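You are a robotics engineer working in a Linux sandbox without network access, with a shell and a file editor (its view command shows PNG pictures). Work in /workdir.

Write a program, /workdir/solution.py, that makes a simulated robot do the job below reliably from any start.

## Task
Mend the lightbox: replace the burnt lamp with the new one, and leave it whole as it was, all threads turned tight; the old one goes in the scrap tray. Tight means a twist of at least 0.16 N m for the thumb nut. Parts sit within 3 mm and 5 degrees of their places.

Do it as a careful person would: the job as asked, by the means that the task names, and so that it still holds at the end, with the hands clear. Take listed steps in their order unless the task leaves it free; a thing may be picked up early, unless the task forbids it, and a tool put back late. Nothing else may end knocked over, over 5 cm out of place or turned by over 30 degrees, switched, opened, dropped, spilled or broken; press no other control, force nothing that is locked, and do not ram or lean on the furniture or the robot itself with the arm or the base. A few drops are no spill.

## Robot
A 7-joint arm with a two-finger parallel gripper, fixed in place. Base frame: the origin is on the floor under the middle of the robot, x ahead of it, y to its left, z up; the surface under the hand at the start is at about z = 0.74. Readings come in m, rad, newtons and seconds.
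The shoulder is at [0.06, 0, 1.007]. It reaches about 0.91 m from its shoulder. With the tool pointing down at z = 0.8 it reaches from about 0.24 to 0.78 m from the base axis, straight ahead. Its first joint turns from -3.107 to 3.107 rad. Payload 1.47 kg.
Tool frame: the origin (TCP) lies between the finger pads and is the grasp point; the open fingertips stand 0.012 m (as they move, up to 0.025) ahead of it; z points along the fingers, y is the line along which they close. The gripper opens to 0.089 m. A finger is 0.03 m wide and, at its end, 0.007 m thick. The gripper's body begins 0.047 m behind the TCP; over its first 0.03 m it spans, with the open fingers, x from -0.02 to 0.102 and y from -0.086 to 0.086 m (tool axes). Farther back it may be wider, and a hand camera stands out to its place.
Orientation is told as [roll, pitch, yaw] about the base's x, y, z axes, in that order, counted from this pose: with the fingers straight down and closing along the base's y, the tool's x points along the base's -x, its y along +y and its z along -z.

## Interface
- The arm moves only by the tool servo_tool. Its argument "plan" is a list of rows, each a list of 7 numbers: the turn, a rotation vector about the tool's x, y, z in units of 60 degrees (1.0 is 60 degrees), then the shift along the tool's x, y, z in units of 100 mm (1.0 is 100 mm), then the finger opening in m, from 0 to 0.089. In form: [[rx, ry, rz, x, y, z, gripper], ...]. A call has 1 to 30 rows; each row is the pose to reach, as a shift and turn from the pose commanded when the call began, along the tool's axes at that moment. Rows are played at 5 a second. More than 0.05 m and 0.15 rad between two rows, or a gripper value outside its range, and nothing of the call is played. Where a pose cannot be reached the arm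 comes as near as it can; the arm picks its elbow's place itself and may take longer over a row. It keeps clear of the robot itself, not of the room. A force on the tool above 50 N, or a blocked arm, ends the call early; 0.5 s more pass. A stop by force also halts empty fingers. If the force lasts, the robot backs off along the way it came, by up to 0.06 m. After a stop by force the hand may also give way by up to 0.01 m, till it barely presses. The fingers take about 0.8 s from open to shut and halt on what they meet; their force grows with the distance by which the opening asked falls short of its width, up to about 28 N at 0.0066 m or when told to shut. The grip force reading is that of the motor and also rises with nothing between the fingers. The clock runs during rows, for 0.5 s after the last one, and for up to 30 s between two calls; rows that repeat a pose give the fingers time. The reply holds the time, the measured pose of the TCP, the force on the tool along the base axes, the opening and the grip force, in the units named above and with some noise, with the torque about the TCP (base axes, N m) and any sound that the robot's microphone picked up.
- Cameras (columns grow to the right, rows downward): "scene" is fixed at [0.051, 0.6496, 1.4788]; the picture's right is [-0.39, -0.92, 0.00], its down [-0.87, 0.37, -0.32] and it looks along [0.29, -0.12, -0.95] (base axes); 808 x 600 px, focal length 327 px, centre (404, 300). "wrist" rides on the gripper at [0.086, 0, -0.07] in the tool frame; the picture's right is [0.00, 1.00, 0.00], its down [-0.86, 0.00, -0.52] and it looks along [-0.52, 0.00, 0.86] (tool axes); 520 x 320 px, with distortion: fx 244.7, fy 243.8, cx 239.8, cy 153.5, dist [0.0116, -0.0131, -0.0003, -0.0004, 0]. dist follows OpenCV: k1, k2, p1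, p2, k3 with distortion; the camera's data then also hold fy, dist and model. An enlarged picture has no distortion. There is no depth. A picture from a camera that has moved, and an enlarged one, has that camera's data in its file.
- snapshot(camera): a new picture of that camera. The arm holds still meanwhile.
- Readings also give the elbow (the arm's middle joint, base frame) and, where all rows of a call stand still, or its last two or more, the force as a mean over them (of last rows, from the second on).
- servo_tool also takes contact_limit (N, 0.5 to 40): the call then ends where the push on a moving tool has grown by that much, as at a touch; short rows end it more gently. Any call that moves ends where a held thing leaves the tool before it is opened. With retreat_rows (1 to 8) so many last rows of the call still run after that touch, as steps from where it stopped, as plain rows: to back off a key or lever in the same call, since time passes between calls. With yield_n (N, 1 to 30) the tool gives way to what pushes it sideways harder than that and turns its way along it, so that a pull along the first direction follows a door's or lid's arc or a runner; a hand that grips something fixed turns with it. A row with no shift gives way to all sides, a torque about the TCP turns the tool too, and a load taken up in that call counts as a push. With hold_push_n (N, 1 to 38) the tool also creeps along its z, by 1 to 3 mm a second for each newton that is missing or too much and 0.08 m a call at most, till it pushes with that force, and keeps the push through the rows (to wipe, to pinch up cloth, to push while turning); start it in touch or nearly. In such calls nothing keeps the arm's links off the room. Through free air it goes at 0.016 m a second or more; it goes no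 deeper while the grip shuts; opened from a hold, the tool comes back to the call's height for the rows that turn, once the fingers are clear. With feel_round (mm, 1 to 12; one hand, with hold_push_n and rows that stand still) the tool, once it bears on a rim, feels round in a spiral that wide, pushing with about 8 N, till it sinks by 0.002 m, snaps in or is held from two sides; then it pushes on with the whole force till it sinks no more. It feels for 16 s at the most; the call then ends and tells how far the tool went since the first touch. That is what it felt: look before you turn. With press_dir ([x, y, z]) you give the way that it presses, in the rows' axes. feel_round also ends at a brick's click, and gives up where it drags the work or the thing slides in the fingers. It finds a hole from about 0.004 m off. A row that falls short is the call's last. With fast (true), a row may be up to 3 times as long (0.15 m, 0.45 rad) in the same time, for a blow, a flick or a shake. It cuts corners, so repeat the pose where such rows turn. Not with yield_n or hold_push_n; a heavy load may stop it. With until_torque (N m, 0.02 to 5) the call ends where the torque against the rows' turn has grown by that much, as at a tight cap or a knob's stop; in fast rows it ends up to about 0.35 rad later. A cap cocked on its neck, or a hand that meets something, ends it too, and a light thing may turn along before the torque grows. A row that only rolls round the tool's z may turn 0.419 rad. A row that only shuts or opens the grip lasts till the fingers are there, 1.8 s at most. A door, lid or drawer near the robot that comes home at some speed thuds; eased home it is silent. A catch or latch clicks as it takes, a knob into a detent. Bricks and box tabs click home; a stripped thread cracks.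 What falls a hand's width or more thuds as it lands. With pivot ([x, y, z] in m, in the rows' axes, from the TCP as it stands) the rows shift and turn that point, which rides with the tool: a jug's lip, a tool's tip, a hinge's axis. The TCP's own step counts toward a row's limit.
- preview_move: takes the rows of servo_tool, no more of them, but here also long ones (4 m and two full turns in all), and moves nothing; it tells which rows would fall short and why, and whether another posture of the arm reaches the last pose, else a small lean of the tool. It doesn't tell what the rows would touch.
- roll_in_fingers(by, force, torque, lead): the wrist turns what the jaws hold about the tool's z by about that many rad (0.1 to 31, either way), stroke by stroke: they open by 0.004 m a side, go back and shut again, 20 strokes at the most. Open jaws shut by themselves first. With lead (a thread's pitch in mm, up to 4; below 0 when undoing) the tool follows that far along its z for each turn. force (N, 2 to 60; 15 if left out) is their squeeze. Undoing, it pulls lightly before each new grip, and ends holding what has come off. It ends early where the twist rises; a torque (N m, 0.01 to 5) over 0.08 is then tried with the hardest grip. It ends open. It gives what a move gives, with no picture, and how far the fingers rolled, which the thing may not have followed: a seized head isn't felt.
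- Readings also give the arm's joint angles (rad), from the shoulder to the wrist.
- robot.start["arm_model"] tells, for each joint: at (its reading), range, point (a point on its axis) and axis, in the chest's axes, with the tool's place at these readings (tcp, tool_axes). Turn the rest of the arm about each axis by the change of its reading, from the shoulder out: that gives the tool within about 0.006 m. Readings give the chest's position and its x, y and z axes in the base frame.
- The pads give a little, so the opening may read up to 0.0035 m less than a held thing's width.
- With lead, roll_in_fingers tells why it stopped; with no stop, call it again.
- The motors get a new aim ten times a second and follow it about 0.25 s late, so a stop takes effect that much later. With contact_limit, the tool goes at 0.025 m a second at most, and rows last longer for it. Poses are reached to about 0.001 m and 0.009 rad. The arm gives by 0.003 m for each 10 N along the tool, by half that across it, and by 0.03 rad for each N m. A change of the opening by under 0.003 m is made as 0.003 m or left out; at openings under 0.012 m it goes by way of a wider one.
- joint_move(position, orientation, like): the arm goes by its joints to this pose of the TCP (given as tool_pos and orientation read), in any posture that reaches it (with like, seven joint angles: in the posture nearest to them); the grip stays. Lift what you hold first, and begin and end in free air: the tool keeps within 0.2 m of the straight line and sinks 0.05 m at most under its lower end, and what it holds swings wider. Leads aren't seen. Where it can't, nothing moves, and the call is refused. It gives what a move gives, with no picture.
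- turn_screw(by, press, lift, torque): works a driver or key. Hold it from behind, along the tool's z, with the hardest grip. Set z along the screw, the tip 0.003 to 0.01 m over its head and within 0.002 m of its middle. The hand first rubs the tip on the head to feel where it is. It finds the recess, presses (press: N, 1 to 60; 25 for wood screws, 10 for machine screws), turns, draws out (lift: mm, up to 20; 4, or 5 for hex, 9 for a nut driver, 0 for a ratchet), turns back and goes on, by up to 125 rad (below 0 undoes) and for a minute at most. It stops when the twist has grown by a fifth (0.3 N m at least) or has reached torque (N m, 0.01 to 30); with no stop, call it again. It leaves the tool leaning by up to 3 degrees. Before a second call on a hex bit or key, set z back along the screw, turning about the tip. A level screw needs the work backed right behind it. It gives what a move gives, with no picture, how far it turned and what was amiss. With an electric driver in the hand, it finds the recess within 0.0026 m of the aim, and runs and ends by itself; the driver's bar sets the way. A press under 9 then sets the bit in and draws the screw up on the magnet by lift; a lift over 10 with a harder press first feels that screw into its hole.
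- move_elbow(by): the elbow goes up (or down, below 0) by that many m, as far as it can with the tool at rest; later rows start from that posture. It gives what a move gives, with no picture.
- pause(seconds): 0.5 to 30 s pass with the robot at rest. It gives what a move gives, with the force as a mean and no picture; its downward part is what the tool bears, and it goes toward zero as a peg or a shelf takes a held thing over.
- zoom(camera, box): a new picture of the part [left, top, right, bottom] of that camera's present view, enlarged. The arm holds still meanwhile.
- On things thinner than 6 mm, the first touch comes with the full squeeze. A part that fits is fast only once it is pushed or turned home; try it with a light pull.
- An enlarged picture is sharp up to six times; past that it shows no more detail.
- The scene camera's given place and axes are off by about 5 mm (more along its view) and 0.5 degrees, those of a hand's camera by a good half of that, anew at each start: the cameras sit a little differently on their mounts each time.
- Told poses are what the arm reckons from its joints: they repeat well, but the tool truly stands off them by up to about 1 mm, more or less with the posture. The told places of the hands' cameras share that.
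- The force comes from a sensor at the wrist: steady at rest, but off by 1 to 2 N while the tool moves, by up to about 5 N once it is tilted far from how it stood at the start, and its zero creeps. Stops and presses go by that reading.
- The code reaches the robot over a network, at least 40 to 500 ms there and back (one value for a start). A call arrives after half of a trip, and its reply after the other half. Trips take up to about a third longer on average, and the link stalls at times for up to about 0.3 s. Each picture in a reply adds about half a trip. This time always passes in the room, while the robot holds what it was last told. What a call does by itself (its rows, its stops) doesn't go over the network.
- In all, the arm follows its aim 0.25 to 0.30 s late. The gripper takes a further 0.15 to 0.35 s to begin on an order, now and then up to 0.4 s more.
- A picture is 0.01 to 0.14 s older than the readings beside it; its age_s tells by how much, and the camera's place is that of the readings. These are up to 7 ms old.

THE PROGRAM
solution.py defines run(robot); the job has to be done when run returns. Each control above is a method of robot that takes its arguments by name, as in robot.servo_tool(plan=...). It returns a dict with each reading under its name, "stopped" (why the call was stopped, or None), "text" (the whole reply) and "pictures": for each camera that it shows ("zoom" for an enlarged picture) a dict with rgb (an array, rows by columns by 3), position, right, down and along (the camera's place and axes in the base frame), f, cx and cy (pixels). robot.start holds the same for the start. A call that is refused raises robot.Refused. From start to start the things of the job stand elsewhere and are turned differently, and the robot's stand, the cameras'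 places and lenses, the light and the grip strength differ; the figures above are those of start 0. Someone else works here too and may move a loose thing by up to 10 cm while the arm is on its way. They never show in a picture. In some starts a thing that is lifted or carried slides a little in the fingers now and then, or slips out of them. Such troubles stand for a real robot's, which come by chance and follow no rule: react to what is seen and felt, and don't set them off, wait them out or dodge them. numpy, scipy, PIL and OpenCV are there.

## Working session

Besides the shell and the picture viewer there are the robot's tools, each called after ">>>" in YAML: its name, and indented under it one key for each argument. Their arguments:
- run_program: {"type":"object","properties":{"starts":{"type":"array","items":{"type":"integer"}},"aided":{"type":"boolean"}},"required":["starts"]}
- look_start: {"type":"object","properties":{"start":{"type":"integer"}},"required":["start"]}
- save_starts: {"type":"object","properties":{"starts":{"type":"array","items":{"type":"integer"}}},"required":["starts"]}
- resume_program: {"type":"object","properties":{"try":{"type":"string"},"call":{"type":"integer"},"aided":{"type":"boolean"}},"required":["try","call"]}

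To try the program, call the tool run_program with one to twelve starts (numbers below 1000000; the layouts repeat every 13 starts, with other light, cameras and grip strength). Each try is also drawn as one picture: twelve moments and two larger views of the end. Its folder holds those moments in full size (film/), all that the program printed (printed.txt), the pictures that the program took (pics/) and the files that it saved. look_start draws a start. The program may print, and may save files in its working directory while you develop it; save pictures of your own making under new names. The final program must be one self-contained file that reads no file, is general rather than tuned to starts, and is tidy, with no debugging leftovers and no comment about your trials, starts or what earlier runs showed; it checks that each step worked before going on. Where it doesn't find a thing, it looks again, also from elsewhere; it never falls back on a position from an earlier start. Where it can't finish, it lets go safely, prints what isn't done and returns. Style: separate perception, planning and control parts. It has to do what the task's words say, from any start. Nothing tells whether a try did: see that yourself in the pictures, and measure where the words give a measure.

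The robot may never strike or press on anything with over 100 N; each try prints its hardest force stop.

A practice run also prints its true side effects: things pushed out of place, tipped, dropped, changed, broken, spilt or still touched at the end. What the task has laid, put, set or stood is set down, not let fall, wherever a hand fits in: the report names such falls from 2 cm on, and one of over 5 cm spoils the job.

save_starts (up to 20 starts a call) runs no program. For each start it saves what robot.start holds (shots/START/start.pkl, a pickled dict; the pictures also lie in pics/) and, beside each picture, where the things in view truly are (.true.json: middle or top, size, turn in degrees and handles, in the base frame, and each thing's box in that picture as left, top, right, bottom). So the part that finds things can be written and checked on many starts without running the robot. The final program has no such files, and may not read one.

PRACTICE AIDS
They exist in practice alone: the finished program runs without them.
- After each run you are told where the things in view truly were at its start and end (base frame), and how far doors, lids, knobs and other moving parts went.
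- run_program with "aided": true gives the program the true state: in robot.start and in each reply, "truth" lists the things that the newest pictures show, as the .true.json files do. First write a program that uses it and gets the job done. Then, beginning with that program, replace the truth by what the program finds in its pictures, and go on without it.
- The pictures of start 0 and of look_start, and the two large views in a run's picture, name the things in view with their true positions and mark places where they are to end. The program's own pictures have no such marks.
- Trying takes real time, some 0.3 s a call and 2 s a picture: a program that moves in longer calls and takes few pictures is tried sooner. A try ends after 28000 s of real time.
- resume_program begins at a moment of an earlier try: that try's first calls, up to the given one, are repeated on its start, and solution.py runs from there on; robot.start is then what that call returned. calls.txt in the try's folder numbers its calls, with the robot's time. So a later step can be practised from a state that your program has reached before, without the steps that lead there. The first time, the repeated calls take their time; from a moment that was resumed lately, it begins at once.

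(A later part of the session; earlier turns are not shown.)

View /tmp/m.png

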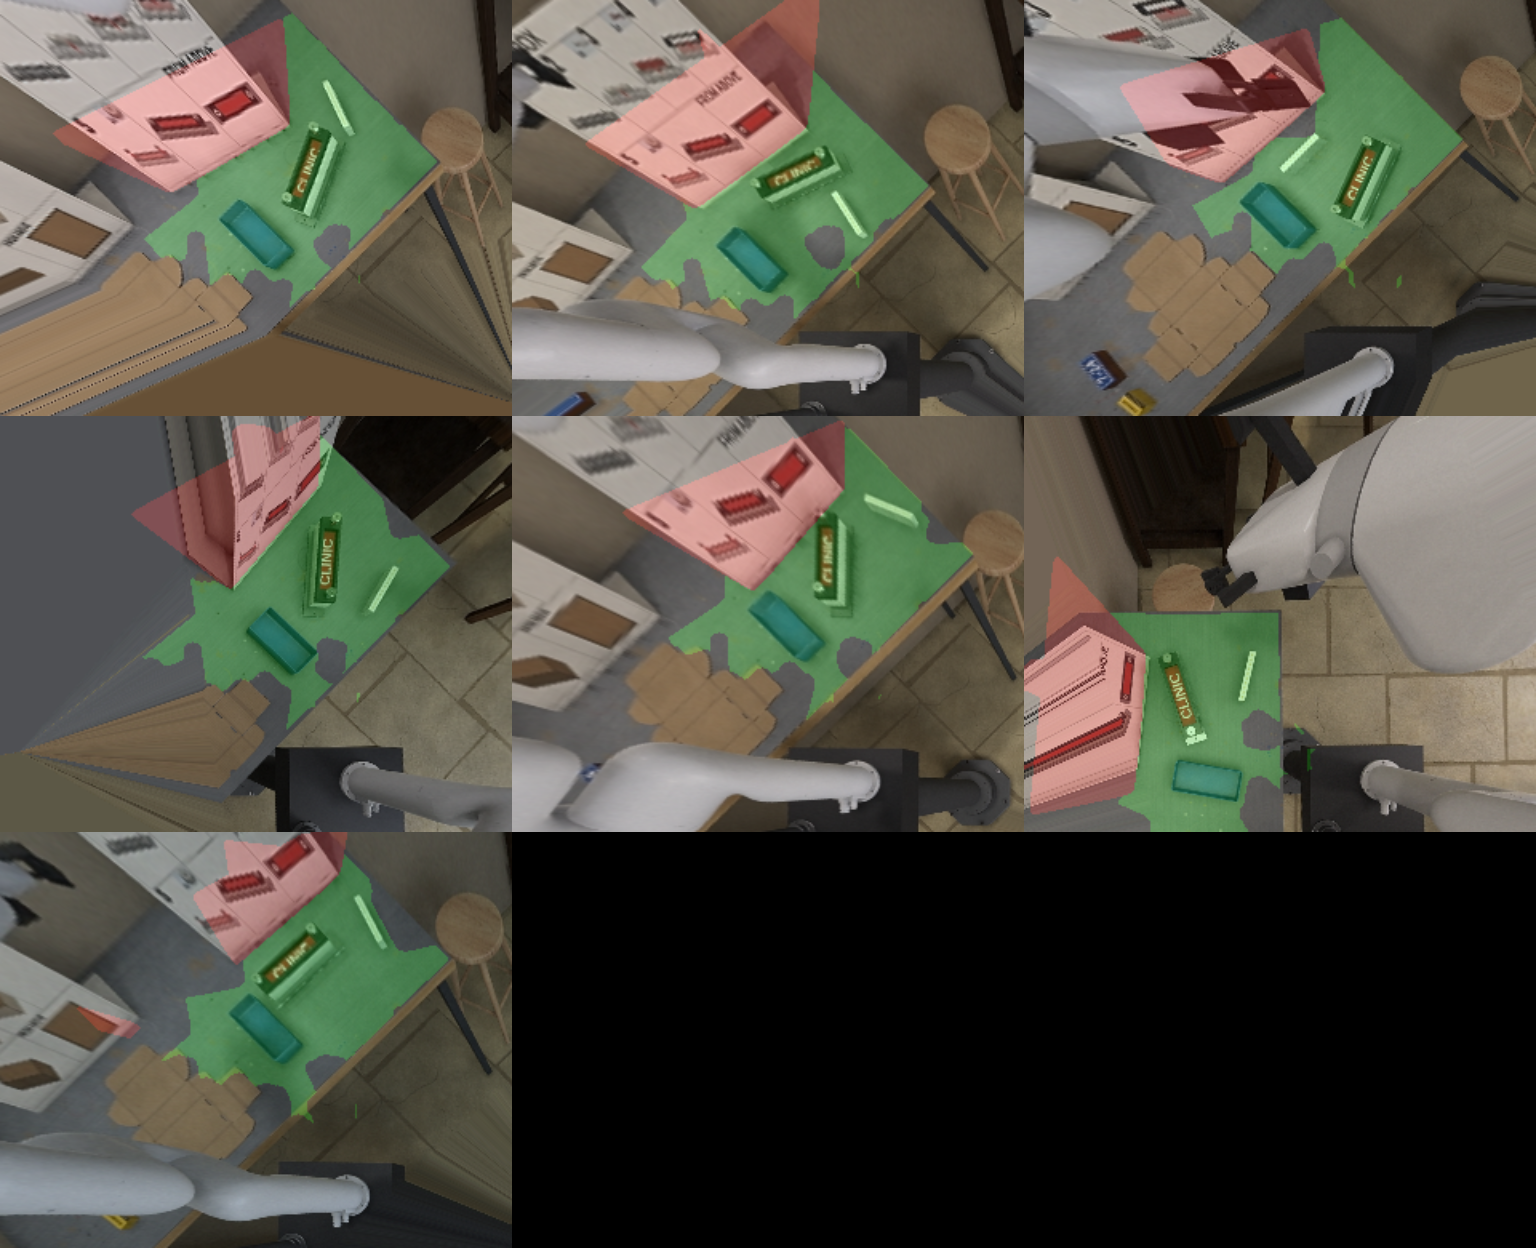

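```bash
cd /workdir && wc -l src/*.py dev/*.py && cat dev/mk.sh && cat src/a_basics.py src/b_models.py
```

```text
    81 src/a_basics.py
   205 src/b_models.py
   375 src/c_perception.py
   285 src/d_planning.py
   140 src/e_control.py
   500 src/f_job.py
    21 dev/core.py
    62 dev/dbg.py
    44 dev/e1.py
     6 dev/e2.py
    31 dev/e3.py
   106 dev/lib0.py
    11 dev/mont.py
    17 dev/o1.py
    15 dev/t1.py
    38 dev/t2.py
    24 dev/t3.py
    40 dev/t4.py
    22 dev/t5.py
    27 dev/t6.py
  2050 total
#!/bin/bash
cat /workdir/src/[a-z]_*.py > /workdir/solution.py
[ "$1" != final ] && cat /workdir/dev/dbg.py >> /workdir/solution.py
python -c "compile(open('/workdir/solution.py').read(),'s','exec')"; wc -l /workdir/solution.py
"""Mend the lightbox: open it, swap the burnt lamp for the new one, close it and tighten it.

The file has five parts: the models of the things, perception (pictures to poses), planning
(grasps, paths and free places), control (the arm and its touch) and the job that joins them.
Poses are 4x4 matrices in the base frame; lengths are in metres and angles in radians.
"""
import copy
import itertools

import cv2
import numpy as np
from scipy.spatial.transform import Rotation

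inverse = np.linalg.inv
norm = np.linalg.norm
UP = np.array([0.0, 0.0, 1.0])


def pose(position=(0, 0, 0), turn=(0, 0, 0)):
    """The pose with this position and rotation vector."""
    result = np.eye(4)
    result[:3, :3] = Rotation.from_rotvec(np.array(turn, float)).as_matrix()
    result[:3, 3] = position
    return result


def flat(x=0.0, y=0.0, z=0.0, yaw=0.0):
    """The pose of a thing that lies level."""
    c, s = np.cos(yaw), np.sin(yaw)
    return np.array([[c, -s, 0, x], [s, c, 0, y], [0, 0, 1, z], [0, 0, 0, 1]], float)


def tool_pose(reading):
    """The tool's pose in one of the robot's readings."""
    result = pose(reading['tool_pos'])
    result[:3, :3] = Rotation.from_euler('xyz', reading['orientation']).as_matrix() @ np.diag([-1, 1, -1])
    return result


def raised(place, height):
    return flat(z=height) @ place


def at_height(place, z):
    return raised(place, z - place[2, 3])


def levelled(place, z):
    return flat(place[0, 3], place[1, 3], z, yaw_of(place))


def carried(place, points):
    """Points given in the frame of `place`, expressed in the frame that `place` is given in."""
    return np.asarray(points) @ place[:3, :3].T + place[:3, 3]


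def turn_of(place):
    return Rotation.from_matrix(place[:3, :3]).as_rotvec()


def yaw_of(place):
    return np.arctan2(place[1, 0], place[0, 0])


def tilt_of(place):
    return np.arccos(min(1.0, abs(place[2, 2])))


def apart(first, second):
    """The horizontal distance between two poses."""
    return norm(first[:2, 3] - second[:2, 3])


def wrap(angle):
    return (angle + np.pi) % (2 * np.pi) - np.pi


def ramp(value, start, end):
    return np.clip((value - start) / (end - start), 0.0, 1.0)


# ---------------------------------------------------------------------------------------------
# Models: the shapes of the parts and of the hand
# ---------------------------------------------------------------------------------------------

class Shape:
    """What can be seen of a thing, in a frame whose origin is the middle of its underside.

    edges:  rows of point (3), direction (3), the radius of the rod whose side the edge is (signed,
            else 0) and 1 where the edge shows from straight above.
    blocks: the low and high corners of the solid boxes that hide edges.
    paint:  pairs of a colour's name and the points that have this colour.
    """

    def __init__(self, edges=(), blocks=(), paint=()):
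        self.edges = np.reshape(edges, (-1, 8)).astype(float)
        self.blocks = np.reshape(blocks, (-1, 2, 3)).astype(float)
        self.paint = list(paint)

    def __add__(self, other):
        return Shape(np.vstack([self.edges, other.edges]), np.vstack([self.blocks, other.blocks]),
                     self.paint + other.paint)

    def at(self, x=0.0, z=0.0):
        shift = np.array([x, 0.0, z])
        return Shape(self.edges + np.r_[shift, np.zeros(5)], self.blocks + shift,
                     [(colour, points + shift) for colour, points in self.paint])

    def hidden(self, points, eye):
        """Which of the points a block hides from the eye."""
        if not len(self.blocks):
            return np.zeros(len(points), bool)
        ray = (eye - points)[:, None] + 1e-9
        low = (self.blocks[:, 0] + 2e-4 - points[:, None]) / ray
        high = (self.blocks[:, 1] - 2e-4 - points[:, None]) / ray
        enters, leaves = np.minimum(low, high).max(2), np.maximum(low, high).min(2)
        return ((enters < leaves) & (leaves > 0) & (enters < 1)).any(1)


def edge(start, end, upper=True, radius=0.0):
    start, end = np.array(start, float), np.array(end, float)
    length = norm(end - start)
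    count = int(np.clip(length / 0.003, 3, 24))
    return Shape([[*(start + (end - start) * part), *((end - start) / length), radius, upper]
                  for part in (np.arange(count) + 1) / (count + 1)])


def outline(x, y, z, upper=True):
    corners = [(x, y, z), (-x, y, z), (-x, -y, z), (x, -y, z)]
    return sum((edge(corners[i - 1], corners[i], upper) for i in range(4)), Shape())


def ring(radius, z, count):
    turns = np.linspace(0, 2 * np.pi, count, endpoint=False)
    return Shape([[radius * c, radius * s, z, -s, c, 0, 0, 1]
                  for c, s in zip(np.cos(turns), np.sin(turns))])


def rod(radius, low, high):
    return sum((edge((0, 0, low), (0, 0, high), False, side) for side in (radius, -radius)), Shape())


def block(x, y, low, high):
    return Shape(blocks=[[(-x, -y, low), (x, y, high)]])


def bar(x, y, low, high):
    return block(x, y, low, high) + outline(x, y, high) + outline(x, y, low, False)


def walls(x, y, inner_x, inner_y, low, high):
    """A bar with a rectangular opening through it."""
    blocks = [[(-x, -y, low), (-inner_x, y, high)], [(inner_x, -y, low), (x, y, high)],
              [(-x, -y, low), (x, -inner_y, high)], [(-x, inner_y, low), (x, y, high)]]
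    return (Shape(blocks=blocks) + outline(x, y, high) + outline(x, y, low, False)
            + outline(inner_x, inner_y, high) + outline(inner_x, inner_y, low, False))


def pair(shape, x):
    return shape.at(x) + shape.at(-x)


def lattice(x, y, z, along, across):
    return np.array(list(itertools.product(np.linspace(-x, x, along), np.linspace(-y, y, across), [z])))


def painted(colour, *points):
    return Shape(paint=[(colour, np.vstack(points))])


STUD_X, STUD_TOP, PIN_TOP = 0.106, 0.056, 0.015
LAMP_SEAT, FACE_SEAT, FRAME_SEAT, NUT_SEAT = 0.004, 0.016, 0.034, 0.044
THREAD_LENGTH, THREAD_PITCH = 0.006, 0.001
TRAY_FLOOR = 0.004

STUD = rod(0.003, FACE_SEAT, STUD_TOP - 0.002) + block(0.002, 0.002, FACE_SEAT, STUD_TOP)
HOUSING = (bar(0.142, 0.032, 0, LAMP_SEAT) + walls(0.120, 0.024, 0.090, 0.021, LAMP_SEAT, FACE_SEAT)
           + pair(ring(0.0024, LAMP_SEAT, 6), 0.132) + pair(STUD, STUD_X))
NEW_LAMP = bar(0.075, 0.009, 0, 0.020) + painted('white', lattice(0.068, 0.006, 0.020, 10, 2))
BURNT_LAMP = bar(0.075, 0.009, 0, 0.020) + painted('brown', lattice(0.070, 0.007, 0.020, 10, 2))
FACE = (bar(0.120, 0.026, 0, 0.018) + outline(0.0897, 0.0217, 0.018) + pair(ring(0.0032, 0.018, 8), STUD_X)
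        + painted('red', lattice(0.082, 0.0175, 0.018, 12, 2), lattice(0.078, 0, 0.018, 2, 1))
        + painted('white', lattice(0.106, 0.016, 0.018, 2, 2)))
FRAME = (walls(0.122, 0.028, 0.088, 0.020, 0, 0.010) + pair(ring(0.0032, 0.010, 8), STUD_X)
         + painted('dark', lattice(0.106, 0.018, 0.010, 2, 2), lattice(0.080, 0.024, 0.010, 6, 2)))
NUT = (ring(0.013, 0.014, 24) + ring(0.0038, 0.014, 12) + rod(0.013, 0.004, 0.014)
       + block(0.012, 0.005, 0.002, 0.014) + block(0.005, 0.012, 0.002, 0.014) + block(0.009, 0.009, 0.002, 0.014))
TRAY = (Shape(blocks=walls(0.100, 0.045, 0.096, 0.041, 0, 0.025).blocks) + outline(0.100, 0.045, 0.025)
        + painted('blue', lattice(0.090, 0.035, 0.025, 8, 4))
        + painted('other than blue', lattice(0.135, 0.025, 0.025, 2, 3), lattice(0.070, 0.075, 0.025, 4, 2)))

WIDE_OPEN = 0.089
FINGERS_DOWN = np.diag([1.0, -1.0, -1.0, 1.0])


def tip_depth(gap):
    """How far the fingertips stand ahead of the tool's origin at this opening."""
    return np.interp(gap, [0.026, 0.040, 0.056, 0.070, WIDE_OPEN], [0.0245, 0.0235, 0.0215, 0.0185, 0.012])


def finger_blocks(gap):
    y, z = gap / 2, tip_depth(gap)
    one = np.array([[(-0.015, y, z - 0.055), (0.015, y + 0.007, z)],
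                    [(-0.015, y, z - 0.055), (0.015, y + 0.011, z - 0.018)],
                    [(-0.016, y + 0.004, z - 0.070), (0.016, y + 0.022, z - 0.042)]])
    return np.vstack([one, np.sort(one * [1, -1, 1], axis=1)])


def finger_points(gap):
    return np.array([point for low, high in finger_blocks(gap) for point in
                     itertools.product(np.linspace(low[0], high[0], 5), (low[1], high[1]), [high[2]])])


HAND_BODY = np.vstack([lattice(0.061, 0.086, -0.047, 6, 9) + [0.041, 0, 0]]
                      + [lattice(0.050, 0.050, z, 3, 3) for z in (-0.09, -0.13, -0.17, -0.21)])


class Thing:
    """A thing of the job and where it is.

    size:  its length, width and height.
    grip:  how high above its underside the fingertips are when they hold it.
    shift: how far off its middle it is held, so that the hand's camera sees one end.
    seat:  its place in the housing's frame.
    entry: how far it slides down its studs or pins.
    """

    def __init__(self, name, shape, size, grip=0.0, shift=0.0, seat=None, entry=0.0):
        self.name, self.shape, self.size = name, shape, np.array(size)
        self.grip, self.shift, self.seat, self.entry = grip, shift, seat, entry
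        self.round = size[0] == size[1]
        self.place = None
        self.seated = False

    def footprint(self, margin=0.0, z=0.0):
        x, y = self.size[:2] / 2 + margin
        return lattice(x, y, z, 2 + int(x / 0.015), 2 + int(y / 0.015))

    def distance(self, points):
        """How far the points are from its footprint, seen from above."""
        local = carried(inverse(self.place), points)[..., :2]
        return norm(np.maximum(abs(local) - self.size[:2] / 2, 0), axis=-1)


class World:
    """What is known about the things, the table and the hand's load."""

    def __init__(self):
        lamp = dict(size=(0.150, 0.018, 0.020), grip=0.009, shift=0.008, seat=flat(z=LAMP_SEAT),
                    entry=PIN_TOP - LAMP_SEAT)
        self.burnt = Thing('burnt lamp', BURNT_LAMP, **lamp)
        self.lamp = Thing('new lamp', NEW_LAMP, **lamp)
        self.face = Thing('sign face', FACE, (0.240, 0.052, 0.018), 0.004, 0.02, flat(z=FACE_SEAT),
                          STUD_TOP - FACE_SEAT)
        self.frame = Thing('face frame', FRAME, (0.244, 0.056, 0.010), 0.002, 0.02, flat(z=FRAME_SEAT),
                           STUD_TOP - FRAME_SEAT)
        self.nuts = [Thing('thumb nut', NUT, (0.026, 0.026, 0.014), 0.003, 0.0, flat(x, z=NUT_SEAT),
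                           STUD_TOP - NUT_SEAT) for x in (STUD_X, -STUD_X)]
        self.parts = [self.burnt, self.lamp, self.face, self.frame, *self.nuts]
        self.tray = Thing('scrap tray', TRAY, (0.200, 0.090, 0.025))
        self.box = Thing('lightbox', HOUSING, (0.284, 0.064, 0.058))
        self.table = None
        self.level = 0.74
        self.held = None
        self.grasp = None
        for part in self.parts:
            self.set_seated(part, part is not self.lamp)

    def set_seated(self, part, seated):
        part.seated = seated
        self.box.shape = sum((each.shape.at(each.seat[0, 3], each.seat[2, 3])
                              for each in self.parts if each.seated), HOUSING)

    def set_place(self, thing, place):
        thing.place = place
        if thing is self.box:
            for part in self.parts:
                if part.seated:
                    part.place = place @ part.seat

    def lying(self, but=None):
        """The things that lie on the table, as far as their places are known."""
        return [thing for thing in (self.box, self.tray, *self.parts)
                if thing.place is not None and not thing.seated and thing not in (self.held, but)]
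```

```bash
cd /workdir && cat src/c_perception.py
```

```text
# ---------------------------------------------------------------------------------------------
# Perception: from pictures to poses
# ---------------------------------------------------------------------------------------------

class View:
    """One picture and its camera."""

    def __init__(self, picture, correction, grey=None):
        self.rgb = np.float32(picture['rgb'][..., :3])
        self.told = pose(picture['position'])
        axes = np.column_stack([picture['right'], picture['down'], picture['along']])
        self.told[:3, :3] = Rotation.from_matrix(axes).as_matrix()
        self.camera = self.told @ correction
        self.focal = np.array([picture['f'], picture.get('fy', picture['f'])])
        self.centre = np.array([picture['cx'], picture['cy']])
        self.lens = picture.get('dist', np.zeros(5))
        self.grey = self.usual_grey() if grey is None else grey
        self.open = np.zeros(self.rgb.shape[:2], np.uint8)
        self.open[3:-3, 3:-3] = 1

    def usual_grey(self):
        pixels = self.rgb[::4, ::4].reshape(-1, 3)
        plain = (pixels.max(1) < 1.25 * pixels.min(1)) & (abs(pixels.mean(1) - 120) < 55)
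        return np.median(pixels[plain], 0) if plain.sum() > 50 else np.full(3, 120.0)

    def project(self, points, camera=None):
        local = carried(inverse(self.camera if camera is None else camera), points)
        depth = np.maximum(local[..., 2], 1e-3)
        x, y = np.clip(local[..., 0] / depth, -9, 9), np.clip(local[..., 1] / depth, -9, 9)
        k1, k2, p1, p2, k3 = self.lens
        r2 = np.minimum(x * x + y * y, 2.5)
        gain = 1 + r2 * (k1 + r2 * (k2 + r2 * k3))
        bent = np.stack([x * gain + 2 * p1 * x * y + p2 * (r2 + 2 * x * x),
                         y * gain + 2 * p2 * x * y + p1 * (r2 + 2 * y * y)], -1)
        return bent * self.focal + self.centre

    def cover(self, place, blocks, margin=2):
        """Leaves out the part of the picture that these blocks take up, and `margin` pixels round it."""
        for low, high in blocks:
            corners = carried(place, list(itertools.product(*zip(low, high))))
            hull = cv2.convexHull(np.int32(np.round(self.project(corners))))
            cv2.fillConvexPoly(self.open, hull, 0)
            cv2.polylines(self.open, [hull], True, 0, 2 * margin + 1)

    def read(self, pixels):
        """The colours at a two-dimensional array of pixel places."""
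        return cv2.remap(self.rgb, np.float32(pixels), None, cv2.INTER_LINEAR, borderMode=cv2.BORDER_REPLICATE)

    def shows(self, pixels):
        rows, columns = self.open.shape
        u = np.clip(np.round(pixels[..., 0]), 0, columns - 1).astype(int)
        v = np.clip(np.round(pixels[..., 1]), 0, rows - 1).astype(int)
        return self.open[v, u] > 0

    def likeness(self, rgb, colour):
        """How well these pixel values match the named colour, from 0 to 1, the table being grey."""
        red, green, blue = np.moveaxis(np.log((rgb + 4) / (self.grey + 4)), -1, 0)
        light = (red + green + blue) / 3
        tint = np.maximum(abs(red - blue), 1.5 * abs(red - green))
        if colour == 'red':
            return ramp(red - green, 0.4, 0.7)
        if colour == 'blue':
            return ramp(blue - red, 0.3, 0.6)
        if colour == 'other than blue':
            return ramp(blue - red, 0.6, 0.3)
        if colour == 'brown':
            return ramp(red - blue, 0.2, 0.45) * ramp(red - green, 0.8, 0.6)
        if colour == 'white':
            return ramp(light, 0.1, 0.35) * ramp(tint, 0.45, 0.3)
        if colour == 'paper':
            return ramp(light, 0.22, 0.38) * ramp(tint, 0.2, 0.12)
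        if colour == 'dark':
            return ramp(light, -0.1, -0.45) * ramp(tint, 0.5, 0.3)
        return ramp(tint, 0.2, 0.1) * ramp(light, -0.9, -0.65) * ramp(light, 0.42, 0.3)


def square(place, reach, cell):
    """A grid of points in the pose's x-y plane; the first index runs along x, the second along y."""
    steps = np.arange(-round(reach / cell), round(reach / cell) + 1) * cell
    x, y = np.meshgrid(steps, steps, indexing='ij')
    return carried(place, np.stack([x, y, np.zeros_like(x)], -1))


DIRECTIONS = 8


def top_view(views, points, colours):
    """Maps over a level grid, at half its fineness: edges by direction, and the given colours."""
    size = points[::2, ::2].shape[:2]
    maps = {key: np.full(size, 0.25 * 0.01, np.float32) for key in [*range(DIRECTIONS), *colours]}
    count = np.full(size, 0.01, np.float32)
    for view in views:
        pixels = view.project(points)
        seen = np.float32(view.shows(pixels[::2, ::2]))
        if not seen.any():
            continue
        rgb = cv2.GaussianBlur(view.read(pixels), (0, 0), 0.7)
        gx, gy = np.gradient(rgb, axis=(0, 1))
        scale = 3 * (rgb.mean(2) + 30) ** 2
        xx, xy, yy = [cv2.blur((a * b).sum(2) / scale, (3, 3)) for a, b in ((gx, gx), (gx, gy), (gy, gy))]
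        for k in range(DIRECTIONS):
            c, s = np.cos(k * np.pi / DIRECTIONS), np.sin(k * np.pi / DIRECTIONS)
            along = np.maximum(c * c * xx + 2 * c * s * xy + s * s * yy, 0)
            sharp = np.maximum(np.sqrt(np.maximum(xx + yy - along, 0)) - np.sqrt(along), 0)[::2, ::2]
            maps[k] += seen * sharp ** 2 / (sharp ** 2 + 0.018 ** 2)
        for colour in colours:
            maps[colour] += seen * view.likeness(rgb[::2, ::2], colour)
        count += seen
    return {key: total / count for key, total in maps.items()}


def candidates(views, shape, around, reach, cell, turns, count):
    """The best matches of the shape among the poses shifted and turned in the plane of `around`."""
    edges = shape.edges[(shape.edges[:, 7] > 0) & ~shape.hidden(shape.edges[:, :3], 10 * UP)]
    edges = edges[::1 + len(edges) // 200]
    lengthwise = abs(edges[:, 3]) > 0.99
    paint = [(colour, spots[~shape.hidden(spots, 10 * UP)]) for colour, spots in shape.paint]
    paint = [(colour, spots) for colour, spots in paint if len(spots)]
    points = np.vstack([edges[:, :3]] + [spots for _, spots in paint])
    colours = [colour for colour, spots in paint for _ in spots]
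    share = min(0.5, 1.5 * lengthwise.mean())
    weights = np.concatenate([np.where(lengthwise, share / lengthwise.sum(), (1 - share) / (~lengthwise).sum())]
                             + [np.full(len(spots), 0.7 / len(spots) / len(paint)) for _, spots in paint])
    heights = np.round(points[:, 2], 4)
    inner, border = round(reach / cell), int(norm(points[:, :2], axis=1).max() / cell) + 2
    maps = {z: top_view(views, square(around @ flat(z=z), (inner + border) * cell, cell / 2), set(colours))
            for z in set(heights)}
    side = 2 * inner + 1
    best, best_turn = np.zeros((side, side), np.float32), np.zeros((side, side))
    for turn in turns:
        starts = border + np.round(carried(flat(yaw=turn), points)[:, :2] / cell).astype(int)
        bins = np.round((np.arctan2(edges[:, 4], edges[:, 3]) + turn) * DIRECTIONS / np.pi).astype(int)
        score = np.zeros_like(best)
        for (i, j), z, key, weight in zip(starts, heights, [*(bins % DIRECTIONS), *colours], weights):
            score += float(weight) * maps[z][key][i:i + side, j:j + side]
        best_turn[score > best] = turn
        best = np.maximum(best, score)
    found = []
    while len(found) < count and best.any():
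        i, j = np.unravel_index(best.argmax(), best.shape)
        found.append(around @ flat((i - inner) * cell, (j - inner) * cell, 0, best_turn[i, j]))
        cv2.circle(best, (int(j), int(i)), 3, 0, -1)
    return found


def match_edges(view, shape, place, reach):
    """Pairs the shape's visible edge points with picture edges up to `reach` pixels beside them.

    Gives the points, the edges' normals in the picture, the pixels found, their strengths and
    which of the edges run lengthwise.
    """
    eye = carried(inverse(place), view.camera[:3, 3])
    points, along, radius = shape.edges[:, :3], shape.edges[:, 3:6], shape.edges[:, 6:7]
    aside = np.cross(along, points - eye)
    points = points + radius * aside / (norm(aside, axis=1, keepdims=True) + 1e-9)
    pixels = view.project(carried(place, points))
    along = view.project(carried(place, points + 1e-3 * along)) - pixels
    along /= norm(along, axis=1, keepdims=True) + 1e-9
    keep = view.shows(pixels) & ~shape.hidden(points, eye)
    points, pixels, along = points[keep], pixels[keep], along[keep]
    normals, lengthwise = along[:, ::-1] * [1, -1], abs(shape.edges[keep, 3]) > 0.99
    if not keep.any():
        return points, normals, pixels, np.zeros(0), lengthwise
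    steps = np.arange(-reach - 1, reach + 1.1, 0.5)
    line = pixels[:, None] + steps[:, None] * normals[:, None]
    profile = sum(view.read(line + shift * along[:, None]) for shift in (-1, 0, 1)) / 3
    slope = norm(profile[:, 2:] - profile[:, :-2], axis=2)
    before, here, after = slope[:, :-2], slope[:, 1:-1], slope[:, 2:]
    strength = here / (profile[:, 2:-2].mean(2) + 30) * (here >= before) * (here > after)
    strength = strength ** 2 / (strength ** 2 + 0.06 ** 2)
    row, peak = np.arange(len(points)), (strength * np.exp(-(steps[2:-2] / reach) ** 2)).argmax(1)
    bend = np.minimum(before - 2 * here + after, -1e-6)[row, peak]
    offset = steps[2:-2][peak] + 0.25 * np.clip((before - after)[row, peak] / bend, -1, 1)
    return points, normals, pixels + offset[:, None] * normals, strength[row, peak], lengthwise


def fit(views, shape, arrange, spreads, reaches=(5, 4, 3, 2, 2, 1.5, 1.5)):
    """The parameters, each about its spread from zero, that lay the shape's edges on the views' edges.

    arrange(parameters, number of the view) gives the poses of the shape and of that view's camera.
    """
    spreads = np.array(spreads, float)
    values = np.zeros(len(spreads))
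    for reach in reaches:
        stiffness, pull = np.eye(len(values)), -values
        for number, view in enumerate(views):
            place, view.camera = arrange(values * spreads, number)
            points, normals, pixels, strength, _ = match_edges(view, shape, place, reach)

            def misses(trial):
                moved, camera = arrange(trial * spreads, number)
                return ((view.project(carried(moved, points), camera) - pixels) * normals).sum(1)

            miss = misses(values)
            slopes = np.column_stack([(misses(values + 0.01 * step) - miss) / 0.01
                                      for step in np.eye(len(values))])
            weights = strength / (1 + (miss / (0.4 * reach)) ** 2) ** 2
            stiffness += slopes.T @ (weights[:, None] * slopes)
            pull -= slopes.T @ (weights * miss)
        values = values + np.linalg.solve(stiffness, pull)
    return values * spreads


def refine(views, shape, place, spreads, **options):
    """The pose near `place` that fits best; spreads are for its x, y, z and its turns about them."""
    cameras = [view.camera for view in views]
    change = fit(views, shape, lambda v, n: (place @ pose(v[:3], v[3:]), cameras[n]), spreads, **options)
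    return place @ pose(change[:3], change[3:])


def agreement(views, shape, place):
    """How well the views bear this pose out, from 0 to 1: by the edges, ends included, and the colours."""
    sides, ends, tints = [], [], []
    for view in views:
        points, _, pixels, strength, lengthwise = match_edges(view, shape, place, 1.5)
        support = strength * ramp(norm(pixels - view.project(carried(place, points)), axis=1), 1.4, 0.7)
        sides.extend(support[lengthwise])
        ends.extend(support[~lengthwise])
        eye = carried(inverse(place), view.camera[:3, 3])
        for colour, spots in shape.paint:
            pixels = view.project(carried(place, spots))
            pixels = pixels[view.shows(pixels) & ~shape.hidden(spots, eye)]
            if len(pixels):
                tints.extend(view.likeness(view.read(pixels[None])[0], colour))
    if len(ends) < 4 or len(sides) + len(ends) < 25:
        return 0.0
    edges = (np.mean(sides + ends) + np.mean(ends)) / 2
    return edges * ramp(np.mean(tints or [1]), 0.1, 0.6)


ON_TABLE = (0.004, 0.004, 0.0005, 0.002, 0.002, 0.04)
UNSURE_HEIGHT = (0.004, 0.004, 0.004, 0.005, 0.005, 0.04)
IN_HAND = (0.004, 0.002, 0.003, 0.005, 0.05, 0.02)
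GOOD_MATCH, FAIR_MATCH = 0.7, 0.5


def best_match(views, shape, guesses, spreads, **options):
    """The agreement and pose of the best fit that starts from one of the guesses."""
    places = [refine(views, shape, guess, spreads, **options) for guess in guesses]
    return max(((agreement(views, shape, place), place) for place in places), key=lambda match: match[0])


def find_near(view, thing, reach, heights=(0.0,), spreads=ON_TABLE):
    """The agreement and pose of a thing that lies within `reach` of where it was."""
    step = 0.003 / thing.size[0] * 2
    span = np.pi / 2 if reach > 0.03 else 0.1
    turns = [0.0] if thing.round else np.arange(-span, span, step)
    cell = 0.0012 if thing.round else 0.002
    guesses = [guess for height in heights for guess in
               candidates([view], thing.shape, raised(thing.place, height), reach, cell, turns, 4 if reach > 0.03 else 2)]
    return best_match([view], thing.shape, guesses, spreads)


def find_far(views, thing, around, reach):
    """The agreement and rough pose of a thing anywhere in distant views, each fitted on its own."""
    turns = [0.0] if thing.round else np.arange(0, np.pi, 0.06)
    x, y = thing.size[:2] / 2 + 0.025
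    shape = thing.shape + painted('table', lattice(x, 0, 0, 2, 1), lattice(x - 0.025, y, 0, 5, 2))
    guesses = candidates(views, shape, around, reach, 0.002 if thing.round else 0.004, turns, 4)
    return max((best_match([view], thing.shape, guesses, UNSURE_HEIGHT) for view in views),
               key=lambda match: match[0])


def find_in_hand(view, part, expected):
    """The agreement and pose of a held part, which may have slid or pivoted in the fingers."""
    best = best_match([view], part.shape, [expected], IN_HAND)
    if best[0] < GOOD_MATCH + 0.1:
        starts = [expected @ pose((0, 0, z), (0, pitch, 0)) for z in (0.002, -0.001, -0.004, -0.008)
                  for pitch in ((0,) if part.round else (0, 0.06, -0.06, 0.15, -0.15))]
        guesses = [candidates([view], part.shape, start, 0.02, 0.002, [0.0], 1)[0] for start in starts]
        best = max(best, best_match([view], part.shape, guesses, IN_HAND), key=lambda match: match[0])
    return best


def calibrate(views, sightings, shape, level):
    """The hand camera's true pose in its told frame, and the place of the thing that all views show.

    The sightings are the thing's poses as each view gives them alone. None where they disagree.
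    """
    rows = np.vstack([np.c_[-view.told[:3, :3], np.eye(3)[:, :2]] for view in views])
    seen = np.concatenate([place[:3, 3] - level * UP for place in sightings])
    solution = np.linalg.lstsq(rows, seen, rcond=None)[0]
    if abs(rows @ solution - seen).max() > 0.004:
        return None
    mount, place = pose(solution[:3]), flat(*solution[3:], level, yaw_of(sightings[0]))

    def arrange(v, number):
        return place @ flat(v[6], v[7], 0, v[8]), views[number].told @ mount @ pose(v[:3], v[3:6])

    found = fit(views, shape, arrange, [0.002] * 3 + [0.005] * 3 + [0.002, 0.002, 0.01], (4, 3, 3, 2, 2, 1.5, 1.5))
    return mount @ pose(found[:3], found[3:6]), arrange(found, 0)[0]


def grey_round(view, place):
    """The table's colour in a view, taken round a thing that lies on it; None if that is out of sight."""
    turns = np.linspace(0, 2 * np.pi, 200)
    pixels = view.project(carried(place, np.c_[0.17 * np.cos(turns), 0.075 * np.sin(turns), 0 * turns]))
    pixels = pixels[view.shows(pixels)]
    return np.median(view.read(pixels[None])[0], 0) if len(pixels) > 100 else None


def disc(radius):
    return cv2.getStructuringElement(cv2.MORPH_ELLIPSE, (2 * radius + 1,) * 2)


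class Table:
    """Maps of the table: the distance to anything but bare top, and to the tall standing cards."""
    CELL, REACH = 0.005, 1.2

    def __init__(self, views, level, things):
        self.points = square(flat(z=level), self.REACH, self.CELL)
        bare_votes, votes = np.zeros((2, *self.points.shape[:2]))
        tall = np.zeros(votes.shape, np.uint8)
        for view in map(copy.deepcopy, views):
            for thing in things:
                x, y, z = thing.size / [2, 2, 1] + 0.008
                view.cover(thing.place, [[(-x, -y, 0), (x, y, z)]])
            pixels = view.project(self.points)
            seen, rgb = view.shows(pixels), cv2.blur(view.read(pixels), (2, 2))
            bare_votes += seen & (view.likeness(rgb, 'table') > 0.3)
            votes += seen
            paper = cv2.morphologyEx(np.uint8(seen & (view.likeness(rgb, 'paper') > 0.5)), cv2.MORPH_OPEN, disc(1))
            for patch in cv2.findContours(paper, cv2.RETR_EXTERNAL, cv2.CHAIN_APPROX_SIMPLE)[0]:
                if cv2.contourArea(patch) * self.CELL ** 2 > 0.006:
                    cv2.fillConvexPoly(tall, cv2.convexHull(patch), 1)
        bare = (votes > 1) & (bare_votes > 0.7 * votes)
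        for thing in things:
            bare |= (thing.distance(self.points) < 0.03) & (bare_votes >= 0.7 * votes)
        bare = cv2.morphologyEx(np.uint8(bare), cv2.MORPH_CLOSE, disc(5)) > 0
        self.bare = self.signed_distance(bare & (tall == 0))
        self.tall = self.signed_distance(tall == 0)

    def signed_distance(self, inside):
        inner, outer = (cv2.distanceTransform(np.uint8(mask), cv2.DIST_L2, 5) for mask in (inside, ~inside))
        return np.clip((inner - outer) * self.CELL, -1, 1)

    def at(self, grid, points):
        cells = np.clip(np.round((points[..., :2] + self.REACH) / self.CELL).astype(int), 0, len(grid) - 1)
        return grid[cells[..., 0], cells[..., 1]]


class Eyes:
    """Takes pictures and knows the cameras."""

    def __init__(self, robot):
        self.robot = robot
        self.sample = robot.start['pictures']['wrist']
        self.correction = np.eye(4)
        self.mask_margin = 12
        self.grey = None
        self.mount = inverse(tool_pose(robot.start)) @ View(self.sample, self.correction).told

    def correct(self, correction):
        self.correction, self.mask_margin = correction, 2

    def scene(self):
        return View(self.robot.snapshot(camera='scene')['pictures']['scene'], np.eye(4))

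    def hand(self, gap):
        """A new view from the hand, with the fingers left out; its `tool` is where the hand was."""
        view = View(self.robot.snapshot(camera='wrist')['pictures']['wrist'], self.correction, self.grey)
        view.tool = view.told @ inverse(self.mount)
        view.cover(view.tool, finger_blocks(gap), self.mask_margin)
        return view

    def field(self, gap, world):
        """A view in the tool's own frame that tells what the fingers and their load leave in sight."""
        view = View(self.sample, self.correction)
        view.camera = self.mount @ self.correction
        view.cover(np.eye(4), finger_blocks(gap), self.mask_margin)
        if world.held:
            view.cover(world.grasp, world.held.shape.blocks)
        return view
```

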